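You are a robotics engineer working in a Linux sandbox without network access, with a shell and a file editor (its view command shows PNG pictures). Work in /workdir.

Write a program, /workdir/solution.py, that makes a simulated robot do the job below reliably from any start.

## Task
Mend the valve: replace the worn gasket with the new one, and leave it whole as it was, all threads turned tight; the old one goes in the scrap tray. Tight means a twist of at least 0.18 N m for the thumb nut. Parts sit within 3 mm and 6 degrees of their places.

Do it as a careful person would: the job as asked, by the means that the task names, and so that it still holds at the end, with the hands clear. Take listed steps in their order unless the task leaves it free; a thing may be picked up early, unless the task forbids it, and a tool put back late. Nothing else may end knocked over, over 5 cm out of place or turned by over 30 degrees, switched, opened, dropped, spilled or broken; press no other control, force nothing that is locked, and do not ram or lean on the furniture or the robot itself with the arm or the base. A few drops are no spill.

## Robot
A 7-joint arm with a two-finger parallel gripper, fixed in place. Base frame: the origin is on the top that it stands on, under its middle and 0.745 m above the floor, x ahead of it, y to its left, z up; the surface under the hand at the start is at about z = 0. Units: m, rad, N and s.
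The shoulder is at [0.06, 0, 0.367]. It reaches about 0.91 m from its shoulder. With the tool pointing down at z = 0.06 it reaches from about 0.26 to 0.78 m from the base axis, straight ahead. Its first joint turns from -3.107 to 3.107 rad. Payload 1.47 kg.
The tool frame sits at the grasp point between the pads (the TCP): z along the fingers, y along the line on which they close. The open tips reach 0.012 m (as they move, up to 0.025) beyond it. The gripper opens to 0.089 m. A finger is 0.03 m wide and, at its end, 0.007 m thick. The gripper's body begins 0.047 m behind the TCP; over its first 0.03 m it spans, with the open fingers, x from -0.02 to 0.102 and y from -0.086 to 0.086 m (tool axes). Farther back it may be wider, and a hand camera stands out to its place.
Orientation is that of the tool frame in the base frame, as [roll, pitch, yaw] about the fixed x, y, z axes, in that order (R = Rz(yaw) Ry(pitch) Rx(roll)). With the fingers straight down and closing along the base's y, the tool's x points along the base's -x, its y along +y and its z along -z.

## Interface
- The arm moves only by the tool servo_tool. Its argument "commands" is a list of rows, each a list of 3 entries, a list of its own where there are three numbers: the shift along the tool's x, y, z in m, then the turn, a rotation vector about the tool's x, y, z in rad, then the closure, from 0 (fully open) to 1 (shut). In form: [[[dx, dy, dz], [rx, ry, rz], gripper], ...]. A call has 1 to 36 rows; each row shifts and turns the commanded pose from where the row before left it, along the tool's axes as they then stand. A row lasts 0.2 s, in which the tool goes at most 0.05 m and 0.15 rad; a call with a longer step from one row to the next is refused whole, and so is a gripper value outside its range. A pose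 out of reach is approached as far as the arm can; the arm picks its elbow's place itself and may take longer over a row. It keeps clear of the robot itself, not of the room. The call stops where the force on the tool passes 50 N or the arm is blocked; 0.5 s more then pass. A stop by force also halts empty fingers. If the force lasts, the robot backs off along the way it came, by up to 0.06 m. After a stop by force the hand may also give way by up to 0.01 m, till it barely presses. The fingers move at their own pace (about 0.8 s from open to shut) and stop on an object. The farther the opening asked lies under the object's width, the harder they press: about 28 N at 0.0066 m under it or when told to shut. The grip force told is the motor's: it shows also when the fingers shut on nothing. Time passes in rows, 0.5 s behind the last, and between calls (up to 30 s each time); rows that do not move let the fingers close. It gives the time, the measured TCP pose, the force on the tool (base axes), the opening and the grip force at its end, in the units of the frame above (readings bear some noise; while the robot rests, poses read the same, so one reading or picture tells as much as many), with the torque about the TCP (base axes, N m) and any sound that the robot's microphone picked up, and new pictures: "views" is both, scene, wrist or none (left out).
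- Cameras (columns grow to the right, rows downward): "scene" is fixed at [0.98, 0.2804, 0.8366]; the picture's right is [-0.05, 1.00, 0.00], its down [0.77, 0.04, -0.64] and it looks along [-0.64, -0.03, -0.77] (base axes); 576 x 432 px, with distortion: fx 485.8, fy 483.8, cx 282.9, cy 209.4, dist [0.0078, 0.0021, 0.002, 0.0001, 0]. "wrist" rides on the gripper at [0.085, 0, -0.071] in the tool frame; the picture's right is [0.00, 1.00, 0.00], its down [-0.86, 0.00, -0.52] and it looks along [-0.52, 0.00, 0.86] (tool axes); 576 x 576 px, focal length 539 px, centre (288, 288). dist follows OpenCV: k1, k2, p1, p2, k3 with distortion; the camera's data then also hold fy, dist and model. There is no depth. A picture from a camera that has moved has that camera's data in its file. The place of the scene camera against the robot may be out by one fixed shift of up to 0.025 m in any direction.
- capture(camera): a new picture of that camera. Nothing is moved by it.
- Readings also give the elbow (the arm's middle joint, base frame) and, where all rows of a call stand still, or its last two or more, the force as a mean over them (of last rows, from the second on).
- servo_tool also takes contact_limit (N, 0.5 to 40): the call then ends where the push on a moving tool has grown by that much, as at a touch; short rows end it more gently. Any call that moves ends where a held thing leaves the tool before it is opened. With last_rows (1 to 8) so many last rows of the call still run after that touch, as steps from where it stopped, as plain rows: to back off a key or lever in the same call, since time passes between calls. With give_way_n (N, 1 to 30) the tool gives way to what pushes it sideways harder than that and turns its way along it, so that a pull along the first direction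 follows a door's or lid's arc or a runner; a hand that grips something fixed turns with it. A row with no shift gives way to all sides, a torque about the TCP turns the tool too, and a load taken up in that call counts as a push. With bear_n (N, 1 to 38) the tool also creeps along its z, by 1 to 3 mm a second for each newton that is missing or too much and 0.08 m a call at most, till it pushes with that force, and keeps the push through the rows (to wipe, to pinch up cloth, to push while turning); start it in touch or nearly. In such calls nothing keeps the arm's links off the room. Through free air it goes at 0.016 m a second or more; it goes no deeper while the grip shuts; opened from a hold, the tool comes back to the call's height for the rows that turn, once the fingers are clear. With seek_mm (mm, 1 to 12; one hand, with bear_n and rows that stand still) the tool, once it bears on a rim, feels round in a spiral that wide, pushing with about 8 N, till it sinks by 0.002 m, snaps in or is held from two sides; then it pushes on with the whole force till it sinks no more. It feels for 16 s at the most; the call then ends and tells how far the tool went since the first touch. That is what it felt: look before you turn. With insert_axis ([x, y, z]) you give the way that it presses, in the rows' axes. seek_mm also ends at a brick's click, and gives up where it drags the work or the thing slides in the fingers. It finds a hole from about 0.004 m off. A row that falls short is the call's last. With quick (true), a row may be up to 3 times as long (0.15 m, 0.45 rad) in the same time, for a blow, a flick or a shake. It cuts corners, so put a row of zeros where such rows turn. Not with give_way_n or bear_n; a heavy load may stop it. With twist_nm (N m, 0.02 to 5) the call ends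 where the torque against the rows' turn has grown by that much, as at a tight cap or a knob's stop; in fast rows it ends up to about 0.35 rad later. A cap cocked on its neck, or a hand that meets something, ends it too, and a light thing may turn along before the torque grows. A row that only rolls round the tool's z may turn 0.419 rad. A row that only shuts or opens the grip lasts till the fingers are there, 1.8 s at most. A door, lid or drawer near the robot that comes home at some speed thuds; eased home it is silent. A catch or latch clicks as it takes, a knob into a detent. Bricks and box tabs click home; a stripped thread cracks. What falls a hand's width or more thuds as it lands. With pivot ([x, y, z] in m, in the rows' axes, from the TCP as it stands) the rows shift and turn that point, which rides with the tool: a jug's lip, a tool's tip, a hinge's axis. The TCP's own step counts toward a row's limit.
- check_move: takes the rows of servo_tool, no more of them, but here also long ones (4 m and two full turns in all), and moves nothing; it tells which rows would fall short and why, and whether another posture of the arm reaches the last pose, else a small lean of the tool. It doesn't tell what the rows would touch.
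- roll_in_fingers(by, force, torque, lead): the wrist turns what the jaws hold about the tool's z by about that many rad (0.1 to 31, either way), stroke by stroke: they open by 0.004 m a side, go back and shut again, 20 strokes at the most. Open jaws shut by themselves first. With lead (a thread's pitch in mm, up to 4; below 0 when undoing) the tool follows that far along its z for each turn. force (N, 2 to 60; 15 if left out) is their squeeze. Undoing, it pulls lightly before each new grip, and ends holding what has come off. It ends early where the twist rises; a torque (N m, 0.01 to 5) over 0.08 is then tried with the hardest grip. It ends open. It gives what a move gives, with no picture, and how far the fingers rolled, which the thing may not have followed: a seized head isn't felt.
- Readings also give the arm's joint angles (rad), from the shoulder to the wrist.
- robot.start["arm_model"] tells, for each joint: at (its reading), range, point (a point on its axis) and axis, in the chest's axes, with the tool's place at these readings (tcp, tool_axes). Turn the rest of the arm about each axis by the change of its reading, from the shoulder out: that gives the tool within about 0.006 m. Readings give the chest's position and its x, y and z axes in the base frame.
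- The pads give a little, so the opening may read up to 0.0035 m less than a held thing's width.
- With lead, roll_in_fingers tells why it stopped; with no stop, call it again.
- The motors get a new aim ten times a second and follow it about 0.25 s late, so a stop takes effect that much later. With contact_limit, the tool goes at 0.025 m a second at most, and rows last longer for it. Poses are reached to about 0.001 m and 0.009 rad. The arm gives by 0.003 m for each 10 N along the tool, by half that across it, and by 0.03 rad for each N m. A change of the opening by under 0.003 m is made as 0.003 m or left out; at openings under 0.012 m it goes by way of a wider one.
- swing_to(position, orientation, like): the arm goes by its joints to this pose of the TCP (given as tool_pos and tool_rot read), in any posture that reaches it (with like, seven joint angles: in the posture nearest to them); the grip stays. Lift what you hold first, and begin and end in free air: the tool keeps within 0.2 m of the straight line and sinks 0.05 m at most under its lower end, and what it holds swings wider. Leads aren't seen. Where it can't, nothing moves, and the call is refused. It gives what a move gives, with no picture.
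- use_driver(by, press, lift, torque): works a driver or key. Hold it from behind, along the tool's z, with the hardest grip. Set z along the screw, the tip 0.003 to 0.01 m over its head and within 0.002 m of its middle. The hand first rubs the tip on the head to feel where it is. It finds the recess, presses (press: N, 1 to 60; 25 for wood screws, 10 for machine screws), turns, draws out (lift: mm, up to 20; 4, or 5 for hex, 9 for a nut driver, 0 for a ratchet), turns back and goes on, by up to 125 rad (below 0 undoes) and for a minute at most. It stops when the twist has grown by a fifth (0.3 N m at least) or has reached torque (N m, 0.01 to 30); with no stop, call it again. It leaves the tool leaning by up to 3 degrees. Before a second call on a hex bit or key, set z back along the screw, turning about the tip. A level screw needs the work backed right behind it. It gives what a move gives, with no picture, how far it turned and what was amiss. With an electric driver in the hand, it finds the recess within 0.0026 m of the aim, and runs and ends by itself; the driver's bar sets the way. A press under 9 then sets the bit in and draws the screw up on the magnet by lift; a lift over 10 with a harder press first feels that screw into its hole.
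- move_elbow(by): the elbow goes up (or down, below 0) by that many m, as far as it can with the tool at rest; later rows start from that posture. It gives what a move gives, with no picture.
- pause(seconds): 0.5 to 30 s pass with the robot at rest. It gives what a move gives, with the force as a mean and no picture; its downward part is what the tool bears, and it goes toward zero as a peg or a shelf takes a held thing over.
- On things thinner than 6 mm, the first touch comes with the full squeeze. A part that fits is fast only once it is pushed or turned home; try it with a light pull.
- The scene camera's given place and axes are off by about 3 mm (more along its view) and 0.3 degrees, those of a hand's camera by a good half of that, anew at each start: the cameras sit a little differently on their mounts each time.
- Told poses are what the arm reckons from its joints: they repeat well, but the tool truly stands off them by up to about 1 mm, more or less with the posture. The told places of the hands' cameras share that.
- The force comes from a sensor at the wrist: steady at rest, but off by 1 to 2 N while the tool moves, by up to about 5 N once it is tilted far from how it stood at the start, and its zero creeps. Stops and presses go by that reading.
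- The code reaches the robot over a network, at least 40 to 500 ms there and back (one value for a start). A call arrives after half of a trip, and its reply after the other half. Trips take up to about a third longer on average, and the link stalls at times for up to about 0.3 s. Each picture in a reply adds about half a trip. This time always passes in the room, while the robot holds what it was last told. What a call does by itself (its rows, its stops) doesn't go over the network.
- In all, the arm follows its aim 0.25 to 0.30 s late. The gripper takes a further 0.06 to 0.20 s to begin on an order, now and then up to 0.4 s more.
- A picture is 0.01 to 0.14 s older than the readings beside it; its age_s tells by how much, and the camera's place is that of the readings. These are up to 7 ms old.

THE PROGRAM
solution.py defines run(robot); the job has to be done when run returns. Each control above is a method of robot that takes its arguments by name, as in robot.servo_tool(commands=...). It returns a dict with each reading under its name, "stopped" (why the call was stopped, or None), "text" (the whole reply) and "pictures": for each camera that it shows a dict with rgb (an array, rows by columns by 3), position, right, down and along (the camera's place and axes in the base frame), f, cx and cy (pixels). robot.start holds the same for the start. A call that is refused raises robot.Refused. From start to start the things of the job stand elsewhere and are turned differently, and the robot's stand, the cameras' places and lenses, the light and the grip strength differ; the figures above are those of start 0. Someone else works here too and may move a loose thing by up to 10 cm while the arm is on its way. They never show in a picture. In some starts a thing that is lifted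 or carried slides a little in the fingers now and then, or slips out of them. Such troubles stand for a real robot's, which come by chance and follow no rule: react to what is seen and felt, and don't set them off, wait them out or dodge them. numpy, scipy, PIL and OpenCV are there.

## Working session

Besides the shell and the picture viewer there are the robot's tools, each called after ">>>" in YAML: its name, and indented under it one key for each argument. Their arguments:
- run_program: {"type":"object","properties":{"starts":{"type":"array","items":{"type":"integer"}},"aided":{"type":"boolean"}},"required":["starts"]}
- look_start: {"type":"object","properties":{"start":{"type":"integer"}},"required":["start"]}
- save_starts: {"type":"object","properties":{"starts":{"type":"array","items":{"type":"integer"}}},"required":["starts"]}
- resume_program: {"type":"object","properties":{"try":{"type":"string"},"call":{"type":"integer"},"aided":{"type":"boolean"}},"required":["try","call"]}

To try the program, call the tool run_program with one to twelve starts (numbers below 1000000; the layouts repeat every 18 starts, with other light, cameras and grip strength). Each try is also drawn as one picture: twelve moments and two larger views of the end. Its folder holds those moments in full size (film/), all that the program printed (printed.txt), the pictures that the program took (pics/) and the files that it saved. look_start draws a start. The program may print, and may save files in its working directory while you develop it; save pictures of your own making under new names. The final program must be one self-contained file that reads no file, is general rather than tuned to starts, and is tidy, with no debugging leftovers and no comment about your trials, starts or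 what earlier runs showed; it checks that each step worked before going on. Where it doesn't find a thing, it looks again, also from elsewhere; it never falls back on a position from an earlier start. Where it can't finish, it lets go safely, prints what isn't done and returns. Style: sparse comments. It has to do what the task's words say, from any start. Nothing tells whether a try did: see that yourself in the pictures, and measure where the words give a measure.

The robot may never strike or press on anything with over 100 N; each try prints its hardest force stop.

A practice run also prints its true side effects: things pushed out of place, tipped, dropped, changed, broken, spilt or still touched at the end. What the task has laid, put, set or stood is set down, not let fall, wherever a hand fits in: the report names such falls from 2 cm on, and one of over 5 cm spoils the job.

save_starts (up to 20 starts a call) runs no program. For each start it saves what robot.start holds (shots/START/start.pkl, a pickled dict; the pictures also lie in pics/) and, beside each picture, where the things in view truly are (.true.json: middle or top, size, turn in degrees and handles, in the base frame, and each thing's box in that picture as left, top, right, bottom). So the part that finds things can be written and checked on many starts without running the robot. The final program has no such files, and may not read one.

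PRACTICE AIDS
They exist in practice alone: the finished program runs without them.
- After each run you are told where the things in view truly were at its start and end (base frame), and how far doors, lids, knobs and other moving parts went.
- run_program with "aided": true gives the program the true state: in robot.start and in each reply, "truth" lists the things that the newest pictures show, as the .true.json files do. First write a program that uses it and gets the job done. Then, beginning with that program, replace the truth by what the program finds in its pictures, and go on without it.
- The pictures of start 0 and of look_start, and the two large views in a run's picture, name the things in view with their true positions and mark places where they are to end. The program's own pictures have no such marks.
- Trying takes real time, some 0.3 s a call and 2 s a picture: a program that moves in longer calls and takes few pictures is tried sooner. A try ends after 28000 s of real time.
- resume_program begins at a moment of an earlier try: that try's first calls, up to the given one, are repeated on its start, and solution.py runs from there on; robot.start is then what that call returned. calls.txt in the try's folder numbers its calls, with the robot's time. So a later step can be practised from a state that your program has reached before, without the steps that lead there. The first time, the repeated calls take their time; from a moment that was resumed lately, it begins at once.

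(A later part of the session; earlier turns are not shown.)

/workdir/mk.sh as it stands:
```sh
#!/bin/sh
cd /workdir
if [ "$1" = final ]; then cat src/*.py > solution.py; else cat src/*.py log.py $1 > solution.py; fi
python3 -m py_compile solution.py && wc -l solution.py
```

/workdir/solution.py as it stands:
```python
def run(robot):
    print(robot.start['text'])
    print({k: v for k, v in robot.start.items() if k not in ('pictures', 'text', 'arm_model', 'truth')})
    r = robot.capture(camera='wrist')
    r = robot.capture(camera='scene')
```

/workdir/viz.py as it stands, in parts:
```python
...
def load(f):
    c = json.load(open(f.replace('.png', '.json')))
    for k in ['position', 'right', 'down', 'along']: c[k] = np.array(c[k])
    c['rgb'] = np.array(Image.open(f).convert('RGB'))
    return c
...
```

>>> resume_program:
  try: "049_start221"
  call: 372
  aided: true

```text
start 221: the program ran to its end; ended at 1012 s after 2 calls; force stops 0; side effects: valve nut is still touched; picture: runs/052_start221/film.png
truly, at the start (base frame, m): new gasket middle [0.383, -0.334, 0.005], turned 57.0 degrees; valve lid middle [0.247, -0.178, 0.1], turned -45.0 degrees; thumb nut middle [0.291, -0.134, 0.095], turned -45.0 degrees; thumb nut middle [0.164, -0.168, 0.096], turned -45.0 degrees; thumb nut middle [0.257, -0.261, 0.096], turned -45.0 degrees; valve handle middle [0.237, -0.187, 0.145], turned -45.0 degrees; valve scrap top [0.541, -0.399, 0.004], turned -45.0 degrees; leaflet middle [0.426, 0.045, 0.133], turned -54.0 degrees
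truly, at the end (base frame, m): valve rotor middle [0.237, -0.188, 0.106], turned -45.0 degrees; valve lid middle [0.247, -0.177, 0.1], turned -45.0 degrees; thumb nut middle [0.291, -0.134, 0.096], turned 146.0 degrees; thumb nut middle [0.164, -0.168, 0.101], turned -44.0 degrees; thumb nut middle [0.597, -0.247, 0.01], turned 73.0 degrees; valve handle middle [0.406, -0.218, 0.018], turned -40.0 degrees; worn gasket middle [0.54, -0.398, 0.009], turned 42.0 degrees; valve scrap top [0.541, -0.4, 0.004], turned -45.0 degrees; leaflet middle [0.426, 0.045, 0.133], turned -54.0 degrees
time_s: 1011.2
tool_pos: [0.1628, -0.1694, 0.1261]
tool_rot: [-3.138, -0.005, -1.922]
force: [-5.7, -8.0, -8.2]
wrist_torque: [-0.15, 0.06, 0.03]
gripper_width: 0.0239
grip_force: 27.5
joint angles: [-0.553, -0.586, -0.815, 3.156, -0.84, 0.572, 1.395]
elbow: [-0.073, 0.037, 0.6309]
joints allow a turn about the tool's z of: [1.571, 0.0]
chest position: [0.0, -0.0, 0.3669]
chest axes: [[1.0, 0.0, 0.0], [0.0, 1.0, 0.0001], [0.0, -0.0001, 1.0]]
{'stopped': None, 'time_s': 1011.2, 'tool_pos': [0.1628, -0.1694, 0.1261], 'tool_rot': [-3.138, -0.005, -1.922], 'force': [-5.7, -8.0, -8.2], 'wrist_torque': [-0.15, 0.06, 0.03], 'gripper_width': 0.0239, 'grip_force': 27.5, 'joint angles': [-0.553, -0.586, -0.815, 3.156, -0.84, 0.572, 1.395], 'elbow': [-0.073, 0.037, 0.6309], "joints allow a turn about the tool's z of": [1.571, 0.0], 'chest position': [0.0, -0.0, 0.3669], 'chest axes': [[1.0, 0.0, 0.0], [0.0, 1.0, 0.0001], [0.0, -0.0001, 1.0]]}
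```

>>> resume_program:
  try: "049_start221"
  call: 374
  aided: true

```text
start 221: the program ran to its end; ended at 1015 s after 2 calls; force stops 1, the hardest at 52 N; side effects: valve nut is still touched; picture: runs/053_start221/film.png
truly, at the start (base frame, m): new gasket middle [0.383, -0.334, 0.005], turned 57.0 degrees; valve lid middle [0.247, -0.178, 0.1], turned -45.0 degrees; thumb nut middle [0.291, -0.134, 0.095], turned -45.0 degrees; thumb nut middle [0.164, -0.168, 0.096], turned -45.0 degrees; thumb nut middle [0.257, -0.261, 0.096], turned -45.0 degrees; valve handle middle [0.237, -0.187, 0.145], turned -45.0 degrees; valve scrap top [0.541, -0.399, 0.004], turned -45.0 degrees; leaflet middle [0.426, 0.045, 0.133], turned -54.0 degrees
truly, at the end (base frame, m): valve rotor middle [0.237, -0.188, 0.106], turned -45.0 degrees; valve lid middle [0.247, -0.177, 0.1], turned -45.0 degrees; thumb nut middle [0.291, -0.134, 0.096], turned 146.0 degrees; thumb nut middle [0.164, -0.168, 0.101], turned -42.0 degrees; thumb nut middle [0.597, -0.247, 0.01], turned 73.0 degrees; valve handle middle [0.406, -0.218, 0.018], turned -40.0 degrees; worn gasket middle [0.54, -0.398, 0.009], turned 42.0 degrees; valve scrap top [0.541, -0.4, 0.004], turned -45.0 degrees; leaflet middle [0.426, 0.045, 0.133], turned -54.0 degrees
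time_s: 1013.8
tool_pos: [0.1635, -0.1674, 0.1319]
tool_rot: [-3.136, -0.003, -1.917]
force: [-0.2, 2.4, 4.1]
wrist_torque: [0.15, 0.11, 0.02]
gripper_width: 0.0239
grip_force: 27.5
joint angles: [-0.424, -0.735, -0.995, 3.14, -0.998, 0.731, 1.494]
elbow: [-0.118, 0.032, 0.6029]
joints allow a turn about the tool's z of: [0.349, -4.712]
chest position: [0.0, -0.0, 0.3669]
chest axes: [[1.0, 0.0, 0.0], [0.0, 1.0, 0.0], [0.0, 0.0, 1.0]]
stops so far: 1, the hardest at 52 N
stopped in row 3: the force on the tool passed its limit at 52 N (the readings are from after the stop); the commanded pose is now the measured one
{'stopped': 'stopped in row 3: the force on the tool passed its limit at 52 N (the readings are from after the stop); the commanded pose is now the measured one', 'time_s': 1013.8, 'tool_pos': [0.1635, -0.1674, 0.1319], 'tool_rot': [-3.136, -0.003, -1.917], 'force': [-0.2, 2.4, 4.1], 'wrist_torque': [0.15, 0.11, 0.02], 'gripper_width': 0.0239, 'grip_force': 27.5, 'joint angles': [-0.424, -0.735, -0.995, 3.14, -0.998, 0.731, 1.494], 'elbow': [-0.118, 0.032, 0.6029], "joints allow a turn about the tool's z of": [0.349, -4.712], 'chest position': [0.0, -0.0, 0.3669], 'chest axes': [[1.0, 0.0, 0.0], [0.0, 1.0, 0.0], [0.0, 0.0, 1.0]], 'stops so far': '1, the hardest at 52 N', 'stopped in row 3': 'the force on the tool passed its limit at 52 N (the readings are from after the stop); the commanded pose is now the measured one'}
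```

```bash
cd /workdir; cat kin.py | head -80; cat src/a_base.py
```

```text
import pickle, numpy as np
from scipy.spatial.transform import Rotation
from scipy.optimize import least_squares
M = pickle.load(open('/workdir/shots/8/start.pkl','rb'))['arm_model']
def fk(q, all=False):
    T = np.eye(4); pts = []
    for k in range(7):
        p, a = np.array(M['point'][k]), np.array(M['axis'][k]); a = a / np.linalg.norm(a)
        pts.append(T[:3,:3] @ p + T[:3,3] + [0,0,0.367])
        S = np.eye(4); S[:3,:3] = Rotation.from_rotvec(a * (q[k] - M['at'][k])).as_matrix(); S[:3,3] = p - S[:3,:3] @ p
        T = T @ S
    E = np.eye(4); E[:3,:3] = np.array(M['tool_axes']).T; E[:3,3] = M['tcp']
    T = T @ E; T[2,3] += 0.367
    return (T, np.array(pts)) if all else T
def ik(G, q0, q5):
    def f(q):
        T = fk(q)
        return np.r_[(T[:3,3]-G[:3,3])*10, Rotation.from_matrix(G[:3,:3].T @ T[:3,:3]).as_rotvec(), q[4]-q5]
    r = least_squares(f, q0); return r.x, r.cost
"""Replaces the gasket of a six-way valve.

Parts are found by fitting their outlines to the hand camera's pictures, and are set down by feel.
Poses are 4 x 4 matrices in the base frame; units are m, rad, N and N m.
"""
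from collections import namedtuple
from contextlib import suppress
from dataclasses import dataclass
from functools import cached_property
from itertools import combinations, islice, product

import cv2
import numpy as np
from scipy import ndimage
from scipy.optimize import least_squares
from scipy.spatial.transform import Rotation

PI = np.pi
UP = np.array([0.0, 0.0, 1.0])
SHOULDER = np.array([0.06, 0.0, 0.0])
SHOULDER_Z = 0.367
ARM_LENGTH = 0.695  # from the shoulder to the wrist, with a little to spare
WRIST = np.array([0.0, 0.0, -0.247])
FULL_OPEN = 0.0888
LENS = np.array([0.085, 0.0, -0.071])
LENS_AXIS = np.array([-0.517, 0.0, 0.856])
# Low points of the hand in the tool frame: finger roots, body, camera, the box on its back, and wrist.
HAND = np.array([*product((-0.02, 0.02), (-0.05, 0.05), [-0.02]), *product((-0.02, 0.04), (-0.07, 0, 0.07), [-0.047]),
                 *product([0.105], (-0.045, 0, 0.045), [-0.047]), *product([-0.085], (-0.04, 0.04), [-0.08]),
                 *product([-0.05], (-0.04, 0.04), (-0.16, -0.25)), WRIST])


class Stuck(Exception):
    """A step cannot be finished."""


class Lost(Stuck):
    """A part is not where it was thought to be."""


class Blocked(Stuck):
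    """The hand cannot get there this way."""


class Cramped(Blocked):
    """The arm cannot get there in its present posture."""


def wrap(angle, period=2 * PI):
    return (angle + period / 2) % period - period / 2


def polar(radius, angle, z=0.0):
    return np.stack(np.broadcast_arrays(radius * np.cos(angle), radius * np.sin(angle), z), -1)


def frame(pos=(0, 0, 0), turn=(0, 0, 0)):
    T = np.eye(4)
    T[:3, :3] = Rotation.from_rotvec(turn).as_matrix()
    T[:3, 3] = pos
    return T


def level(pos, yaw=0.0):
    return frame(pos, (0, 0, yaw))


def hand_at(pos, yaw, tilt=0.0):
    """Fingers down, the camera's side towards yaw; tilt swings the tips to that side."""
    return level(pos, yaw) @ frame(turn=(PI, 0, 0)) @ frame(turn=(0, tilt, 0))


def raised(T, dz):
    return frame(dz * UP) @ T


def inv(T):
    return np.linalg.inv(T)


def apply(T, points):
    return points @ T[:3, :3].T + T[:3, 3]


def turn_of(T):
    return Rotation.from_matrix(T[:3, :3]).as_rotvec()


def yaw_of(T):
    return np.arctan2(T[1, 0] - T[0, 1], T[0, 0] + T[1, 1])


def heading_of(T):
    return np.arctan2(T[0, 1], -T[1, 1])


def lean_of(T):
    return np.arccos(np.clip(T[2, 2], -1, 1))


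def apart(a, b):
    return np.hypot(a[0] - b[0], a[1] - b[1])


def differ(a, b):
    """How far apart two poses are, and by what angle."""
    return np.linalg.norm(a[:3, 3] - b[:3, 3]), np.linalg.norm(turn_of(inv(a) @ b))


def turns(count):
    return [level((0, 0, 0), 2 * PI * k / count) for k in range(count)]


def tip_reach(opening):
    return np.interp(opening, [0.026, 0.036, 0.045, 0.06, FULL_OPEN], [0.025, 0.0245, 0.0235, 0.021, 0.0125])


def fingertips(opening):
    return np.array(list(product((-0.015, 0.015), (-opening / 2 - 0.01, opening / 2 + 0.01),
                                 [tip_reach(opening - 0.012)])))


def headroom(hand, opening):
    """How far the hand may sink before it comes too near the bench."""
    return min(apply(hand, fingertips(opening))[:, 2].min() - 0.0015, apply(hand, HAND)[:, 2].min() - 0.008)
```

```bash
cd /workdir && python3 - <<'EOF'
import pickle, json, glob, numpy as np
M = pickle.load(open('/workdir/shots/8/start.pkl','rb'))['arm_model']
print(M)
import os
for s in range(100,118):
    f = sorted(glob.glob(f'shots/{s}/pics/*scene*.true.json'))
    if not f: print(s,'none'); continue
    t = json.load(open(f[0]))
    items = t if isinstance(t, list) else t.get('things', t)
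    out=[]
    for it in items:
        n = it.get('name')
        p = it.get('middle') or it.get('top')
        if n and 'nut' in n: out.append(round(float(np.hypot(p[0]-0.06,p[1])),3))
        if n and 'handle' in n: h=p
    print(s%18, h, sorted(out))
EOF
grep -l "joints allow" runs/0[45]*/log.txt runs/0[45]*/printed.txt 2>/dev/null | head; grep -c "out of reach" runs/04[2-8]*/log.txt runs/050*/log.txt 2>/dev/null | grep -v ':0'; cat log.py | head -60
```

```text
{'at': [0.70441, -0.20665, 0.05655, 2.07502, 0.01239, 1.27357, -2.38447], 'range': [[-3.05433, 3.05433], [-2.02458, 2.05949], [-3.05433, 3.05433], [-0.05236, 3.15905], [-3.05433, 3.05433], [-1.65806, 3.10669], [-3.05433, 3.05433]], 'point': [[0.06, 0.0, 0.0], [0.06, 0.0, 0.0], [0.0142, -0.0389, 0.2868], [0.0514, -0.0034, 0.2976], [0.3055, 0.2375, 0.2711], [0.3055, 0.2375, 0.2711], [0.3607, 0.2896, 0.1741]], 'axis': [[0.0, 0.0, 1.0], [-0.6475, 0.762, 0.0], [-0.1563, -0.1328, 0.9787], [-0.6886, 0.725, -0.0116], [0.6955, 0.6559, -0.2935], [-0.686, 0.7276, 0.0003], [-0.0007, -0.0003, -1.0]], 'slides': [False, False, False, False, False, False, False], 'tcp': [0.3606, 0.2895, 0.0243], 'tool_axes': [[-1.0, 0.0011, 0.0007], [0.0011, 1.0, -0.0003], [-0.0007, -0.0003, -1.0]]}
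runs/051_start221/printed.txt
runs/052_start221/printed.txt
runs/053_start221/printed.txt
runs/042_start48/log.txt:2
runs/042_start74/log.txt:2
runs/042_start75/log.txt:10
runs/042_start77/log.txt:2
runs/042_start78/log.txt:2
runs/042_start79/log.txt:2
runs/042_start80/log.txt:2
runs/043_start62/log.txt:4
runs/043_start68/log.txt:26
runs/043_start69/log.txt:12
runs/043_start70/log.txt:14
runs/043_start71/log.txt:44
runs/043_start72/log.txt:2
runs/044_start62/log.txt:70
runs/044_start68/log.txt:4
runs/044_start69/log.txt:22
runs/044_start71/log.txt:6
runs/044_start72/log.txt:4
runs/045_start89/log.txt:2
runs/046_start91/log.txt:14
runs/046_start92/log.txt:12
runs/046_start93/log.txt:6
runs/046_start96/log.txt:8
runs/046_start97/log.txt:10
runs/046_start99/log.txt:6
runs/047_start91/log.txt:4
runs/047_start93/log.txt:2
runs/047_start94/log.txt:8
runs/047_start96/log.txt:2
runs/047_start98/log.txt:20
runs/047_start99/log.txt:4
runs/048_start113/log.txt:2
runs/050_start221/log.txt:4
runs/050_start224/log.txt:2


# ---- development log ----
import time as _time
_T = {}
def _show(T):
    return '%s %s' % (np.round(T[:3, 3] * 1000, 1).tolist(), np.round(np.degrees([T[2, 1], -T[2, 0], yaw_of(T)]), 1).tolist())
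_NAMES = {'handle': 'valve handle', 'lid': 'valve lid', 'rotor': 'valve rotor', 'washer': 'thrust washer'}
def _truth(part, pose):
    ts = [t for t in _T.get('now', []) if t['name'] == _NAMES.get(part.name, part.name) and 'centre' in t]
    if not ts: return ''
    t = min(ts, key=lambda t: apart(t['centre'], pose[:3, 3]))
    c = np.array(t['centre'], float)
    mine = apply(pose, np.array([0, 0, part.height / 2]))
    if part.name == 'lid': mine = mine + polar(0.014, np.radians(t['yaw'] + 90))
    dy = np.degrees(wrap(yaw_of(pose) - np.radians(t['yaw']), 2 * PI / 5 if part.fold == 5 else 2 * PI)) if part.name != 'thumb nut' else 0
    return '| true %s yaw %s tilt %s err %s dyaw %.1f' % (t['centre'], t['yaw'], t['tilt'], np.round((mine - c) * 1000, 1).tolist(), dy)
class _Robot:
    def __init__(self, robot): self._r = robot; self.n = 0
    def __getattr__(self, name):
        f = getattr(self._r, name)
        if name in ('start', 'Refused'): return f
        def call(**kw):
            self.n += 1; _T['n'] = self.n
            try:
                o = f(**kw)
            except self._r.Refused as e:
                self.n -= 1; _p('REFUSED', name, str(e)[:300]); raise
            if 'time_s' in o: _T['t'] = o['time_s']
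            if name == 'capture' and 'truth' in o: _T['now'] = o['truth']
            heard = [l for l in o['text'].split('\n') if 'heard' in l]
            heard += [l for l in o['text'].split('\n') if 'out of reach' in l]
            if name == 'swing_to': _p('SWING', o['joint angles'])
            if name != 'capture' and (o.get('stopped') or heard):
                _p('   ', name, {k: v for k, v in kw.items() if k != 'commands'}, 'z', o['tool_pos'][2], 'F', o['force'], 'T', o['wrist_torque'][2], 'w', o['gripper_width'], heard, (o.get('stopped') or '').replace('the force on the tool changed by as much as was asked', 'touch').replace('the commanded pose', 'cp')[:90])
            return o
        return call
_LOG = []
def _p(*a): _LOG.append(' '.join(map(str, ('%3d %6.1f' % (_T.get('n', 0), _T.get('t', 0)), *a))))
def _hook(cls, name, before=None, after=None):
    f = getattr(cls, name, None)
    if f is None: return
    def g(self, *a, **k):
        if before: before(self, *a, **k)
        r = f(self, *a, **k)
        if after: after(self, r, *a, **k)
        return r
    setattr(cls, name, g)
_PICS = []
def _pic(s, p, *a, **k):
    p.index = len(_PICS)
    _PICS.append(dict(n=_T['n'], eye=p.eye, hand=p.hand, opening=p.opening, balance=p.balance, truth=_T.get('now'), matches=[]))
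_hook(Arm, 'picture', after=_pic)
def _m(self, r, part, picture, *a, **k):
    _T.setdefault('q', []).append(round(float(r.quality), 2)); _T['pic'] = picture.index
    _PICS[picture.index]['matches'].append((part.name, a, tuple(r), self.valve))
def _q(): return '#%d %s' % (_T.get('pic', 0), _T.pop('q', []))
_hook(Site, 'match', after=_m)
_hook(Site, 'see', after=lambda s, r, part, *a, **k: _p('  see', part.name, _q(), 'shift %.1f' % (r * 1000), _show(part.pose), _truth(part, part.pose)))
def _ih(s, part): _T['held'] = part.heldTraceback (most recent call last):
  File "<stdin>", line 14, in <module>
TypeError: 'NoneType' object is not subscriptable
```

>>> resume_program:
  try: "049_start221"
  call: 373
  aided: true

```text
start 221: the program ran to its end; ended at 1013 s after 2 calls; force stops 0; side effects: valve nut is still touched; picture: runs/054_start221/film.png
truly, at the start (base frame, m): new gasket middle [0.383, -0.334, 0.005], turned 57.0 degrees; valve lid middle [0.247, -0.178, 0.1], turned -45.0 degrees; thumb nut middle [0.291, -0.134, 0.095], turned -45.0 degrees; thumb nut middle [0.164, -0.168, 0.096], turned -45.0 degrees; thumb nut middle [0.257, -0.261, 0.096], turned -45.0 degrees; valve handle middle [0.237, -0.187, 0.145], turned -45.0 degrees; valve scrap top [0.541, -0.399, 0.004], turned -45.0 degrees; leaflet middle [0.426, 0.045, 0.133], turned -54.0 degrees
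truly, at the end (base frame, m): valve rotor middle [0.237, -0.188, 0.106], turned -45.0 degrees; valve lid middle [0.247, -0.177, 0.1], turned -45.0 degrees; thumb nut middle [0.291, -0.134, 0.096], turned 146.0 degrees; thumb nut middle [0.164, -0.168, 0.101], turned -44.0 degrees; thumb nut middle [0.597, -0.247, 0.01], turned 73.0 degrees; valve handle middle [0.406, -0.218, 0.018], turned -40.0 degrees; worn gasket middle [0.54, -0.398, 0.009], turned 42.0 degrees; valve scrap top [0.541, -0.4, 0.004], turned -45.0 degrees; leaflet middle [0.426, 0.045, 0.133], turned -54.0 degrees
time_s: 1012.2
tool_pos: [0.1628, -0.1694, 0.1261]
tool_rot: [-3.138, -0.003, -1.923]
force: [-5.9, -7.5, -7.7]
wrist_torque: [-0.15, -0.01, 0.0]
gripper_width: 0.0239
grip_force: 27.5
joint angles: [-0.553, -0.586, -0.817, 3.156, -0.838, 0.572, 1.395]
elbow: [-0.073, 0.037, 0.6309]
out of reach, approached as far as the arm can: row 1 (row 1: the arm would meet the robot's body; short by 0.0 m and 0.14 rad)
joints allow a turn about the tool's z of: [1.571, 0.0]
chest position: [0.0, -0.0, 0.3669]
chest axes: [[1.0, 0.0, 0.0], [0.0, 1.0, 0.0001], [0.0, -0.0001, 1.0]]
{'stopped': None, 'time_s': 1012.2, 'tool_pos': [0.1628, -0.1694, 0.1261], 'tool_rot': [-3.138, -0.003, -1.923], 'force': [-5.9, -7.5, -7.7], 'wrist_torque': [-0.15, -0.01, 0.0], 'gripper_width': 0.0239, 'grip_force': 27.5, 'joint angles': [-0.553, -0.586, -0.817, 3.156, -0.838, 0.572, 1.395], 'elbow': [-0.073, 0.037, 0.6309], 'out of reach, approached as far as the arm can': "row 1 (row 1: the arm would meet the robot's body; short by 0.0 m and 0.14 rad)", "joints allow a turn about the tool's z of": [1.571, 0.0], 'chest position': [0.0, -0.0, 0.3669], 'chest axes': [[1.0, 0.0, 0.0], [0.0, 1.0, 0.0001], [0.0, -0.0001, 1.0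]]}
```

```bash
cd /workdir && ./mk.sh final && python3 - <<'EOF'
import json, glob, numpy as np
for s in range(100,118):
    f = sorted(glob.glob(f'shots/{s}/pics/*scene*.true.json'))
    t = json.load(open(f[0]))
    items = t if isinstance(t, list) else t.get('things', t)
    out=[]; h=None
    for it in items:
        n = it.get('name'); p = it.get('centre') or it.get('middle') or it.get('top')
        if p is None: continue
        if 'nut' in n: out.append(round(float(np.hypot(p[0]-0.06,p[1])),3))
        if 'handle' in n: h=p
    print(s%18, h, sorted(out))
EOF
for f in runs/042_start{48,74,75,77,78,79,80} runs/045_start89 runs/048_start113 runs/050_start22{1,4}; do echo == $f; grep -B1 "out of reach" $f/log.txt | cut -c1-230 | head -12; done
```

```text
1617 solution.py
10 [0.294, 0.343, 0.145] [0.344, 0.436, 0.475]
11 [0.5, -0.115, 0.145] [0.404, 0.442, 0.529]
12 [0.223, 0.343, 0.145] [0.306, 0.412, 0.433]
13 [0.258, 0.378, 0.145] [0.353, 0.455, 0.482]
14 [0.223, 0.272, 0.145] [0.245, 0.344, 0.375]
15 [0.5, 0.085, 0.145] [0.377, 0.469, 0.508]
16 [0.187, 0.308, 0.145] [0.258, 0.369, 0.384]
17 [0.187, 0.308, 0.145] [0.258, 0.369, 0.384]
0 [0.329, 0.308, 0.145] [0.342, 0.42, 0.473]
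1 [0.223, 0.343, 0.145] [0.305, 0.412, 0.433]
2 [0.223, 0.343, 0.145] [0.305, 0.412, 0.433]
3 [0.223, 0.272, 0.145] [0.245, 0.344, 0.375]
4 [0.258, 0.308, 0.145] [0.294, 0.389, 0.425]
5 [0.237, -0.187, 0.145] [0.197, 0.267, 0.327]
6 [0.294, 0.272, 0.145] [0.292, 0.372, 0.424]
7 [0.223, 0.272, 0.145] [0.245, 0.344, 0.375]
8 [0.3, 0.085, 0.145] [0.18, 0.289, 0.31]
9 [0.272, -0.152, 0.145] [0.192, 0.283, 0.323]
== runs/042_start48
288  851.8   hand new gasket #73 [0.84, 0.85] chg [0.9, -0.1, 0.1] [0.1, -0.0, 0.0] w 0.0072 28.4 | true [0.362, 0.405, 0.005] yaw 87.0 tilt 0 err [1.1, -0.5, -1.2] dyaw 0.3
291  862.8     servo_tool {} z 0.1463 F [0.1, 0.3, -0.5] T -0.02 w 0.0068 ["out of reach, approached as far as the arm can: row 20 (row 20: the arm would meet the robot's body; short by 0.007 m and 0.122 rad)"] 
291  862.8 RAISE CRAMPED a pose is out of reach
== runs/042_start74
202  545.9 CARRY worn gasket
203  549.2     servo_tool {} z 0.3695 F [-0.3, 0.4, -0.2] T 0.0 w 0.0888 ['out of reach, approached as far as the arm can: row 11 (row 11: the arm is stretched; short by 0.012 m and 0.0 rad)'] 
203  549.2 RAISE CRAMPED a pose is out of reach
== runs/042_start75
 78  217.4 CARRY thumb nut
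 79  221.7     servo_tool {} z 0.3701 F [0.1, 0.3, 0.2] T 0.0 w 0.0885 ['out of reach, approached as far as the arm can: row 14 (row 14: the arm is stretched; short by 0.015 m and 0.0 rad)'] 
 79  221.7 RAISE CRAMPED a pose is out of reach
--
123  353.2 CARRY thumb nut
124  357.6     servo_tool {} z 0.3667 F [0.0, 0.0, 0.4] T -0.01 w 0.0889 ['out of reach, approached as far as the arm can: row 14 (row 14: the arm is stretched; short by 0.016 m and 0.0 rad)'] 
124  357.6 RAISE CRAMPED a pose is out of reach
--
251  675.6   reach rotor [ 0.74  0.58  0.09 -0.13  0.    0.    0.  ] awk 0.01
253  681.9     servo_tool {} z 0.1574 F [0.2, 0.2, 0.6] T 0.0 w 0.0359 ['out of reach, approached as far as the arm can: row 18 (row 18: the arm is stretched; short by 0.01 m and 0.035 rad)'] 
253  681.9 RAISE CRAMPED a pose is out of reach
253  681.9 UNTWIST [0.611, 1.37, 0.831, 0.457, 2.33, -1.443, -2.766] [ 0.74  0.58  0.16 -0.17  0.01  0.01  0.  ]
== runs/042_start77
190  530.2 CARRY rotor
191  533.9     servo_tool {} z 0.3669 F [-0.6, 0.0, 0.0] T 0.0 w 0.0889 ['out of reach, approached as far as the arm can: row 13 (row 13: the arm is stretched; short by 0.014 m and 0.0 rad)'] 
191  533.9 RAISE CRAMPED a pose is out of reach
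== runs/042_start78
155  451.9 CARRY lid
156  455.8     servo_tool {} z 0.3706 F [0.0, -0.4, 0.7] T 0.01 w 0.0888 ['out of reach, approached as far as the arm can: row 14 (row 14: the arm is stretched; short by 0.016 m and 0.0 rad)'] 
156  455.8 RAISE CRAMPED a pose is out of reach
== runs/042_start79
240  632.1   hand new gasket #53 [0.9, 0.89] chg [-0.7, 0.4, 0.1] [0.2, 0.1, -0.2] w 0.0072 28.1 | true [0.382, 0.368, 0.005] yaw 11.0 tilt 0 err [-0.4, -0.4, -1.0] dyaw -0.0
243  638.0     servo_tool {} z 0.1475 F [0.0, 0.8, -1.6] T -0.03 w 0.0067 ["out of reach, approached as far as the arm can: row 8 (row 8: the arm would meet the robot's body; short by 0.006 m and 0.07 rad)"] 
243  638.0 RAISE CRAMPED a pose is out of reach
== runs/042_start80
168  474.4 CARRY lid
169  478.1     servo_tool {} z 0.3736 F [0.4, -0.2, -0.2] T -0.01 w 0.0889 ['out of reach, approached as far as the arm can: row 14 (row 14: the arm is stretched; short by 0.008 m and 0.0 rad)'] 
169  478.1 RAISE CRAMPED a pose is out of reach
== runs/045_start89
258  699.1 UNTWIST [0.915, 1.084, 0.686, 1.04, 2.501, -1.203, -2.808] [1.2  0.54 0.16 0.01 0.   0.   0.  ]
259  701.3     servo_tool {} z 0.3176 F [0.2, 0.0, -0.4] T 0.02 w 0.036 ['out of reach, approached as far as the arm can: row 8 (row 8: joint 6 at its end (1 is at the shoulder); short by 0.023 m and 0.0 rad)'] 
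259  701.3 RAISE CRAMPED a pose is out of reach
== runs/048_start113
330  893.0   hand washer #78 [0.28, 0.9] chg [-0.7, -0.1, 2.1] [-0.4, 22.6, 0.0] w 0.034 28.0 | true [0.238, -0.189, 0.163] yaw -41.0 tilt 27 err [0.5, -0.4, 0.7] dyaw -3.9
331  895.1     servo_tool {'contact_limit': 15} z 0.1803 F [0.0, 0.3, -0.7] T 0.0 w 0.034 ["out of reach, approached as far as the arm can: row 3 (row 3: the arm would meet the robot's body; short by 0.002 m and 0.07 rad)"] 
331  895.1 RAISE CRAMPED a pose is out of reach
== runs/050_start221
  2    3.9     servo_tool {'contact_limit': 15} z 0.4123 F [0.1, -0.1, 0.3] T 0.01 w 0.0887 ["out of reach, approached as far as the arm can: row 13 (row 13: the arm would meet the robot's body; short by 0.003 m and 0.052 rad)"] 
  2    3.9 RAISE CRAMPED a pose is out of reach
  2    3.9 UNTWIST [2.299, -1.824, -0.431, 1.941, -1.363, 2.709, -3.06] [-0.17  0.38  0.41 -1.99  0.   -0.01 -0.  ]
  4    6.3     servo_tool {'contact_limit': 15} z 0.4125 F [0.0, 0.0, -0.3] T 0.0 w 0.0887 ["out of reach, approached as far as the arm can: row 2 (row 2: the arm would meet the robot's body; short by 0.003 m and 0.017 rad)"] 
  4    6.3 RAISE CRAMPED a pose is out of reach
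== runs/050_start224
 81  247.6   reach thumb nut [ 0.26  0.18  0.12  0.26  0.    0.   -0.  ] awk 1.62
 84  255.8     servo_tool {'contact_limit': 15} z 0.1896 F [0.0, -0.2, 0.2] T -0.01 w 0.0382 ["out of reach, approached as far as the arm can: row 1 (row 1: the arm would meet the robot's body; short by 0.005 m and 0.0 rad)"] 
 84  255.8 RAISE CRAMPED a pose is out of reach
```

```bash
cd /workdir && cat mk.sh && cat ed.py && cat wash.py | head -60 && sed -n 60,120p log.py && grep -n "at_home" -A6 src/d_parts.py | head -40; cat src/f_bench.py
```

```text
#!/bin/sh
cd /workdir
if [ "$1" = final ]; then cat src/*.py > solution.py; else cat src/*.py log.py $1 > solution.py; fi
python3 -m py_compile solution.py && wc -l solution.py
def sub(f, a, b, n=1):
    f = f if '/' in f or f.endswith('.py') else __import__('glob').glob(f'/workdir/src/{f}_*.py')[0]
    s = open(f).read(); assert s.count(a) == n, (f, a, s.count(a)); open(f, 'w').write(s.replace(a, b))

_steps0 = Job.steps
def _off(job):
    w = job.washer
    w.pose = w.home = job.rotor.pose @ frame((WASHER_Z - ROTOR_Z) * UP)
    job.take_off(w); w.habit = None
def _steps(job):
    S = _steps0(job)
    k = [s[0] for s in S].index('see that the washer is on')
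    return S[:k] + [('off', _off, job), S[k], ('off', _off, job)] + S[k:]
Job.steps = _steps
def _ih(s, part): _T['held'] = part.held
_hook(Site, 'see_in_hand', before=_ih, after=lambda s, r, part: _p('  hand', part.name, _q(), 'chg', _show(inv(_T['held']) @ part.held), 'w', s.arm.width, s.arm.now['grip_force'], _truth(part, part.pose)))
_hook(Site, 'find', before=lambda s, part, *a, **k: _p('FIND', part.name), after=lambda s, r, part, *a, **k: _p('  found', _q(), _show(part.pose), 'lean %.0f' % np.degrees(lean_of(part.pose)), _truth(part, part.pose)))
_hook(Site, 'examine', before=lambda s, part, rough: _p('  EXAMINE', part.name, _show(rough), 'lean %.0f' % np.degrees(lean_of(rough)), _truth(part, rough)), after=lambda s, r, part, rough: _p('  examined', r))
def _mo(part, r, pictures, guesses, valve):
    _p('    make_out', len(pictures), 'q %.2f' % r.quality, r.pose is not None and (_show(r.pose), 'lean %.0f' % np.degrees(lean_of(r.pose)), 'bottom %.1f' % (1000 * part.bottom(r.pose))), '#', [p.index for p in pictures])
_hook(Part, 'make_out', after=_mo)
_hook(Job, 'carry', before=lambda s, part, *a, **k: _p('CARRY', part.name))
_hook(Job, 'turn_over', before=lambda s, part: _p('TURNOVER', part.name), after=lambda s, r, part: _p('  turned', _show(part.pose), 'lean %.0f' % np.degrees(lean_of(part.pose)), 'hand', np.round(coordinates(s.target), 2)))
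_hook(Job, 'reach', before=lambda s, part, grip, hold: _p('  reach', part.name, np.round(coordinates(part.pose @ grip), 2), 'awk %.2f' % s.awkward(part.pose @ grip, hold.opening, s.round_about(part, part.pose))))
_hook(Job, 'start_thread', after=lambda s, r, nut: _p('  thread taken'))
_hook(Job, 'unscrew', after=lambda s, r, nut: _p('  unscrewed', round((nut.pose[2, 3] - nut.home[2, 3]) * 1000, 1)))
_hook(Job, 'put', after=lambda s, r, part, *a, **k: _p('  put', _show(part.pose), 'home', part.home is not None and _show(part.home), 'q', s.arm.now['joint angles']))
_hook(Site, 'survey', after=lambda s, r: _p('valve', _show(s.valve), 'lens', np.round(s.arm.mount[:3, 3] * 1000, 1), 'tray', _show(s.tray), 'new', _show(s.new.pose)))
_hook(Site, 'recheck', after=lambda s, r, *a: _p('  recheck', _q(), 'MOVED' * r))
def _tw(s, r, angle, *a, **k):
    if abs(angle) < 0.2: _T.setdefault('tw', []).append(s.twist)
_hook(Arm, 'roll', after=_tw)
_hook(Job, 'tighten', after=lambda s, r, nut: _p('  tighten', r, _T.pop('tw', []), 'z', round(nut.pose[2, 3] - nut.home[2, 3], 4), 'w', s.arm.width))
_hook(Arm, 'untwist', before=lambda s, st: _p('UNTWIST' + ' LOADED' * s.holding, s.now['joint angles'], np.round(coordinates(s.aim), 2)))
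def _mv(s, goal, *a, **k): _T['top'] = max(_T.get('top', 0), goal[2, 3])
_hook(Arm, 'move', before=_mv)
_hook(Site, 'travel', before=lambda s, g: _T.update(top=0), after=lambda s, r, g: _p('    at', np.round(coordinates(g)[[0, 1, 2, 3, 5]], 2), 'over %.2f' % _T['top'], np.round(s.arm.now['joint angles'], 2)))
def _exi(self, *a):
    _p('RAISE', type(self).__name__.upper(), *a); Exception.__init__(self, *a)
    if 'slipped' in a[0] and 'truth' in _T['robot'].start:
        for cam in 'scene', 'wrist':
            _p('   seen', cam, [(t['name'], t['centre'], t['yaw'], t['tilt']) for t in _T['robot'].capture(camera=cam)['truth'] if 'centre' in t and 'tray' not in t['name'] and t['name'] != 'leaflet'])
            _PICS.append(dict(n=_T['n'], truth=_T['now']))
Stuck.__init__ = _exi
_run = run
def run(robot):
    t0 = _time.process_time(); _T['robot'] = robot
    try:
        _run(_Robot(robot))
    finally:
        import pickle; pickle.dump(_PICS, open('pics.pkl', 'wb'))
        _p('END cpu', round(_time.process_time() - t0))
        open('log.txt', 'w').write('\n'.join(_LOG) + '\n')
    print(_LOG[-1], {k: n for k in ('FIND', 'UNTWIST', 'BLOCKED', 'CRAMPED', 'slipped', 'TURNOVER', 'REFUSED', 'MOVED') if (n := sum(k in l for l in _LOG))})
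147:    def at_home(self):
148-        return self.home is not None and differ(self.pose, self.home)[0] < 0.008 and self.upright
149-
150-    def shape(self, T):
151-        return self.tipped if self.tipped and lean_of(T) > TIPPED else self.solids
152-
153-    def scenery(self, valve):


WOOD = np.array([1.0, 0.8, 0.57])
CELL = 0.005
LEANING = [hand_at(0.04 * UP, 0.0, tilt) for tilt in (-0.5, 1.0)]  # as far as the hand can lean over the bench
STAND = [(np.array([0.1, y, 0.0]), 0.072, 0.105) for y in (-0.075, 0.005, 0.085, 0.165)]


def wood_colour(pictures, valve):
    """The colour of the bench round the valve, with green at 1."""
    ring = apply(valve, polar(np.array([[0.11], [0.125], [0.14]]), np.linspace(0, 2 * PI, 90)).reshape(-1, 3))
    rgb = np.vstack([sample(p.smooth, p.project(ring)[None])[0][p.read(p.clear, ring, False)] for p in pictures]) + 1
    rgb = rgb[(rgb[:, 0] > 1.2 * rgb[:, 2]) & (rgb[:, 0] < 250)]
    return np.median(rgb / rgb[:, 1:2], 0)


def wooden(picture):
    r, g, b = cv2.split(cv2.GaussianBlur(picture.smooth, (0, 0), 1.5) * picture.balance / WOOD.astype(np.float32) + 1)
    glare = ramp(picture.smooth[..., 0], 235, 255)
    return (np.abs(np.log(r / g) + 0.02 * glare) < 0.085) & (np.abs(np.log(b / g) - 0.02) < 0.13) & (g > 45)


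def past_edge(pictures, grid):
    """The cells that lie, seen from the grid's middle, behind the longest straight edge."""
    slope, count = np.zeros(grid.shape[:2], complex), np.zeros(grid.shape[:2])
    for picture in pictures:
        seen = ndimage.binary_erosion(picture.read(picture.clear, grid, False), iterations=3)
        shade = np.log(sample(picture.smooth, picture.project(grid))[..., 2] + 10)
        rise = ndimage.gaussian_filter(shade, 1, (1, 0)) + 1j * ndimage.gaussian_filter(shade, 1, (0, 1))
        slope += seen * ramp(abs(rise), 0.02, 0.05) * np.exp(2j * np.angle(rise))
        count += seen
    offsets, longest, past = (grid - grid.mean((0, 1))) / CELL, 0, count < 0
    for angle in np.radians(np.arange(0, 360, 0.75)):
        steps = np.maximum(offsets @ polar(1, angle), 0).astype(int)
        votes = abs(slope) / np.maximum(count, 1) * (abs(wrap(np.angle(slope) - 2 * angle)) < 0.4) * (steps > 20)
        lengths = ndimage.uniform_filter1d(np.bincount(steps.ravel(), votes.ravel()), 3)
        if lengths.max() > longest:
            longest, past = lengths.max(), steps >= lengths.argmax()
    return past


def depth_inside(mask):
    return CELL * (ndimage.distance_transform_edt(mask) - ndimage.distance_transform_edt(~mask))


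def beside(points, middle):
    return np.hypot(points[..., 0] - middle[0], points[..., 1] - middle[1])


def within_reach(points):
    return (points[..., 0] > -0.1) & (abs(beside(points, SHOULDER) - 0.53) < 0.38)


def stretch(wrist):
    reach = np.hypot(beside(wrist, SHOULDER), wrist[..., 2] - SHOULDER_Z)
    return 10 * np.maximum(abs(reach - 0.47) - 0.13, 0) + 150 * np.maximum(reach - ARM_LENGTH, 0)


def strain(hand):
    """A measure of how awkward a pose of the hand is for the arm; above 1 it is hardly in reach."""
    off = abs(wrap(heading_of(hand) - azimuth(hand)))
    return stretch(apply(hand, WRIST)) + 0.1 * off + 2 * ramp(off, 2.0, 3.0)


def lifted(hand, height):
    """The hand at that height, drawn in a little if the arm is too short for it."""
    rise = height - hand[2, 3]
    x, y, z = apply(hand, WRIST) - SHOULDER + (rise - SHOULDER_Z) * UP
    over = np.hypot(x, y) - np.sqrt(max(ARM_LENGTH ** 2 - z ** 2, 0))
    return frame(polar(-np.clip(over, 0, rise / 4), np.arctan2(y, x), rise)) @ hand


class Bench:
    """Where the bench top is bare, and what stands on it."""

    def __init__(self, valve, pictures, known):
        self.origin = valve[:3, 3] * [1, 1, 0] - [0.6, 0.6, 0]
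        steps = np.arange(0, 1.2, CELL)
        x, y = np.meshgrid(steps, steps, indexing='ij')
        self.grid = self.origin + np.stack([x, y, 0 * x], -1)
        votes, bulk = np.zeros(x.shape), Solid('', 0, 0.125, 0.1, at=valve)
        for picture in pictures:
            eye = picture.eye[:3, 3]
            behind = bulk.depth(eye, (self.grid - eye).reshape(-1, 3)).reshape(x.shape) < 1
            seen = picture.read(picture.clear, self.grid, False)
            votes += np.where(picture.read(wooden(picture), self.grid, False), 1.0, -0.9 * ~behind) * seen
        top, past = votes > 0, past_edge(pictures, self.grid)
        for middle, radius, _ in known:
            top |= beside(self.grid, middle) < radius + 0.012
        top = ndimage.binary_opening(ndimage.binary_closing(top) & ~past, iterations=2)
        labels, _ = ndimage.label(top)
        top = labels == labels[len(steps) // 2, len(steps) // 2]
        self.margin, self.space = depth_inside(top), depth_inside(ndimage.binary_closing(top | past, iterations=4))
        hull = cv2.convexHull(cv2.findNonZero(top.astype(np.uint8)))
        hull = cv2.fillConvexPoly(np.zeros(top.shape, np.uint8), hull, 1) > 0
        round_robot = beside(self.grid, SHOULDER) < 0.35
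        self.air = depth_inside(hull | ndimage.binary_dilation(past, iterations=10) | round_robot)

    def cells(self, points):
        ij = np.clip(np.rint((points - self.origin)[..., :2] / CELL), 0, len(self.grid) - 1).astype(int)
        return ij[..., 0], ij[..., 1]

    def inland(self, points):
        """How far the points lie from the bench's edge and from things unknown."""
        return self.margin[self.cells(points)]

    def airspace(self, points):
        """How far the points lie from where a wall could stand."""
        return self.air[self.cells(points)]

    def gap(self, points, things=()):
        """The room round the points, of which a little is left past the edge; things are (middle, radius, top)."""
        cells, rise = self.cells(points), points[..., 2] / 4
        room = np.maximum(self.margin[cells] + rise, np.minimum(self.space[cells] + rise, 0.008))
        room = np.minimum(room, self.air[cells])
        for middle, radius, top in things:
            room = np.minimum(room, np.maximum(beside(points, middle) - radius, points[..., 2] - top))
        return room

    def parking(self, part, things, shunned):
        """A bare place for the part, with room for the hand there and on the way, and off the shunned points."""
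        start, places = part.middle, self.grid[::2, ::2].reshape(-1, 3)
        places = places[(self.inland(places) > part.radius) & (abs(apart(places.T, SHOULDER) - 0.48) < 0.2)]
        if not len(places):
            raise Stuck(f'there is no room to set the {part.name} down')
        bearing = np.arctan2(places[:, 1], places[:, 0] - SHOULDER[0])
        radius = max(part.radius, part.hold.opening / 2 + 0.012)
        room = self.gap(places, things) - radius
        lane = self.inland(places[:, None] + np.linspace(0, 0.8, 9)[:, None] * (start - places)[:, None]).min(1)
        low = np.vstack([apply(T, HAND) for T in (part.hold.frames[:1] if part.upright else LEANING)])
        headings = bearing[:, None, None] + np.linspace(-1.8, 1.8, 9)[:, None] + np.arctan2(low[:, 1], low[:, 0])
        hand = places[:, None, None] + polar(np.hypot(low[:, 0], low[:, 1]), headings, low[:, 2])
        wrists = hand[:, :, len(HAND) - 1::len(HAND)]
        ease = 3 * np.minimum(self.gap(hand, things).min(2) - 0.015, 0) - 0.02 * stretch(wrists).max(2)
        worth = (np.minimum(room, 0.025) + 3 * np.minimum(room - 0.012, 0) + 0.5 * np.minimum(lane - radius, 0.06)
                 + ease.max(1) - 0.05 * apart(places.T, start)
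                 - 0.1 * np.maximum(0.38 - apart(places.T, SHOULDER), 0) - 0.3 * np.maximum(abs(bearing) - 1.3, 0))
        for point in shunned:
            worth -= 0.015 * (beside(places, point) < 0.04)
        return places[worth.argmax()]
```

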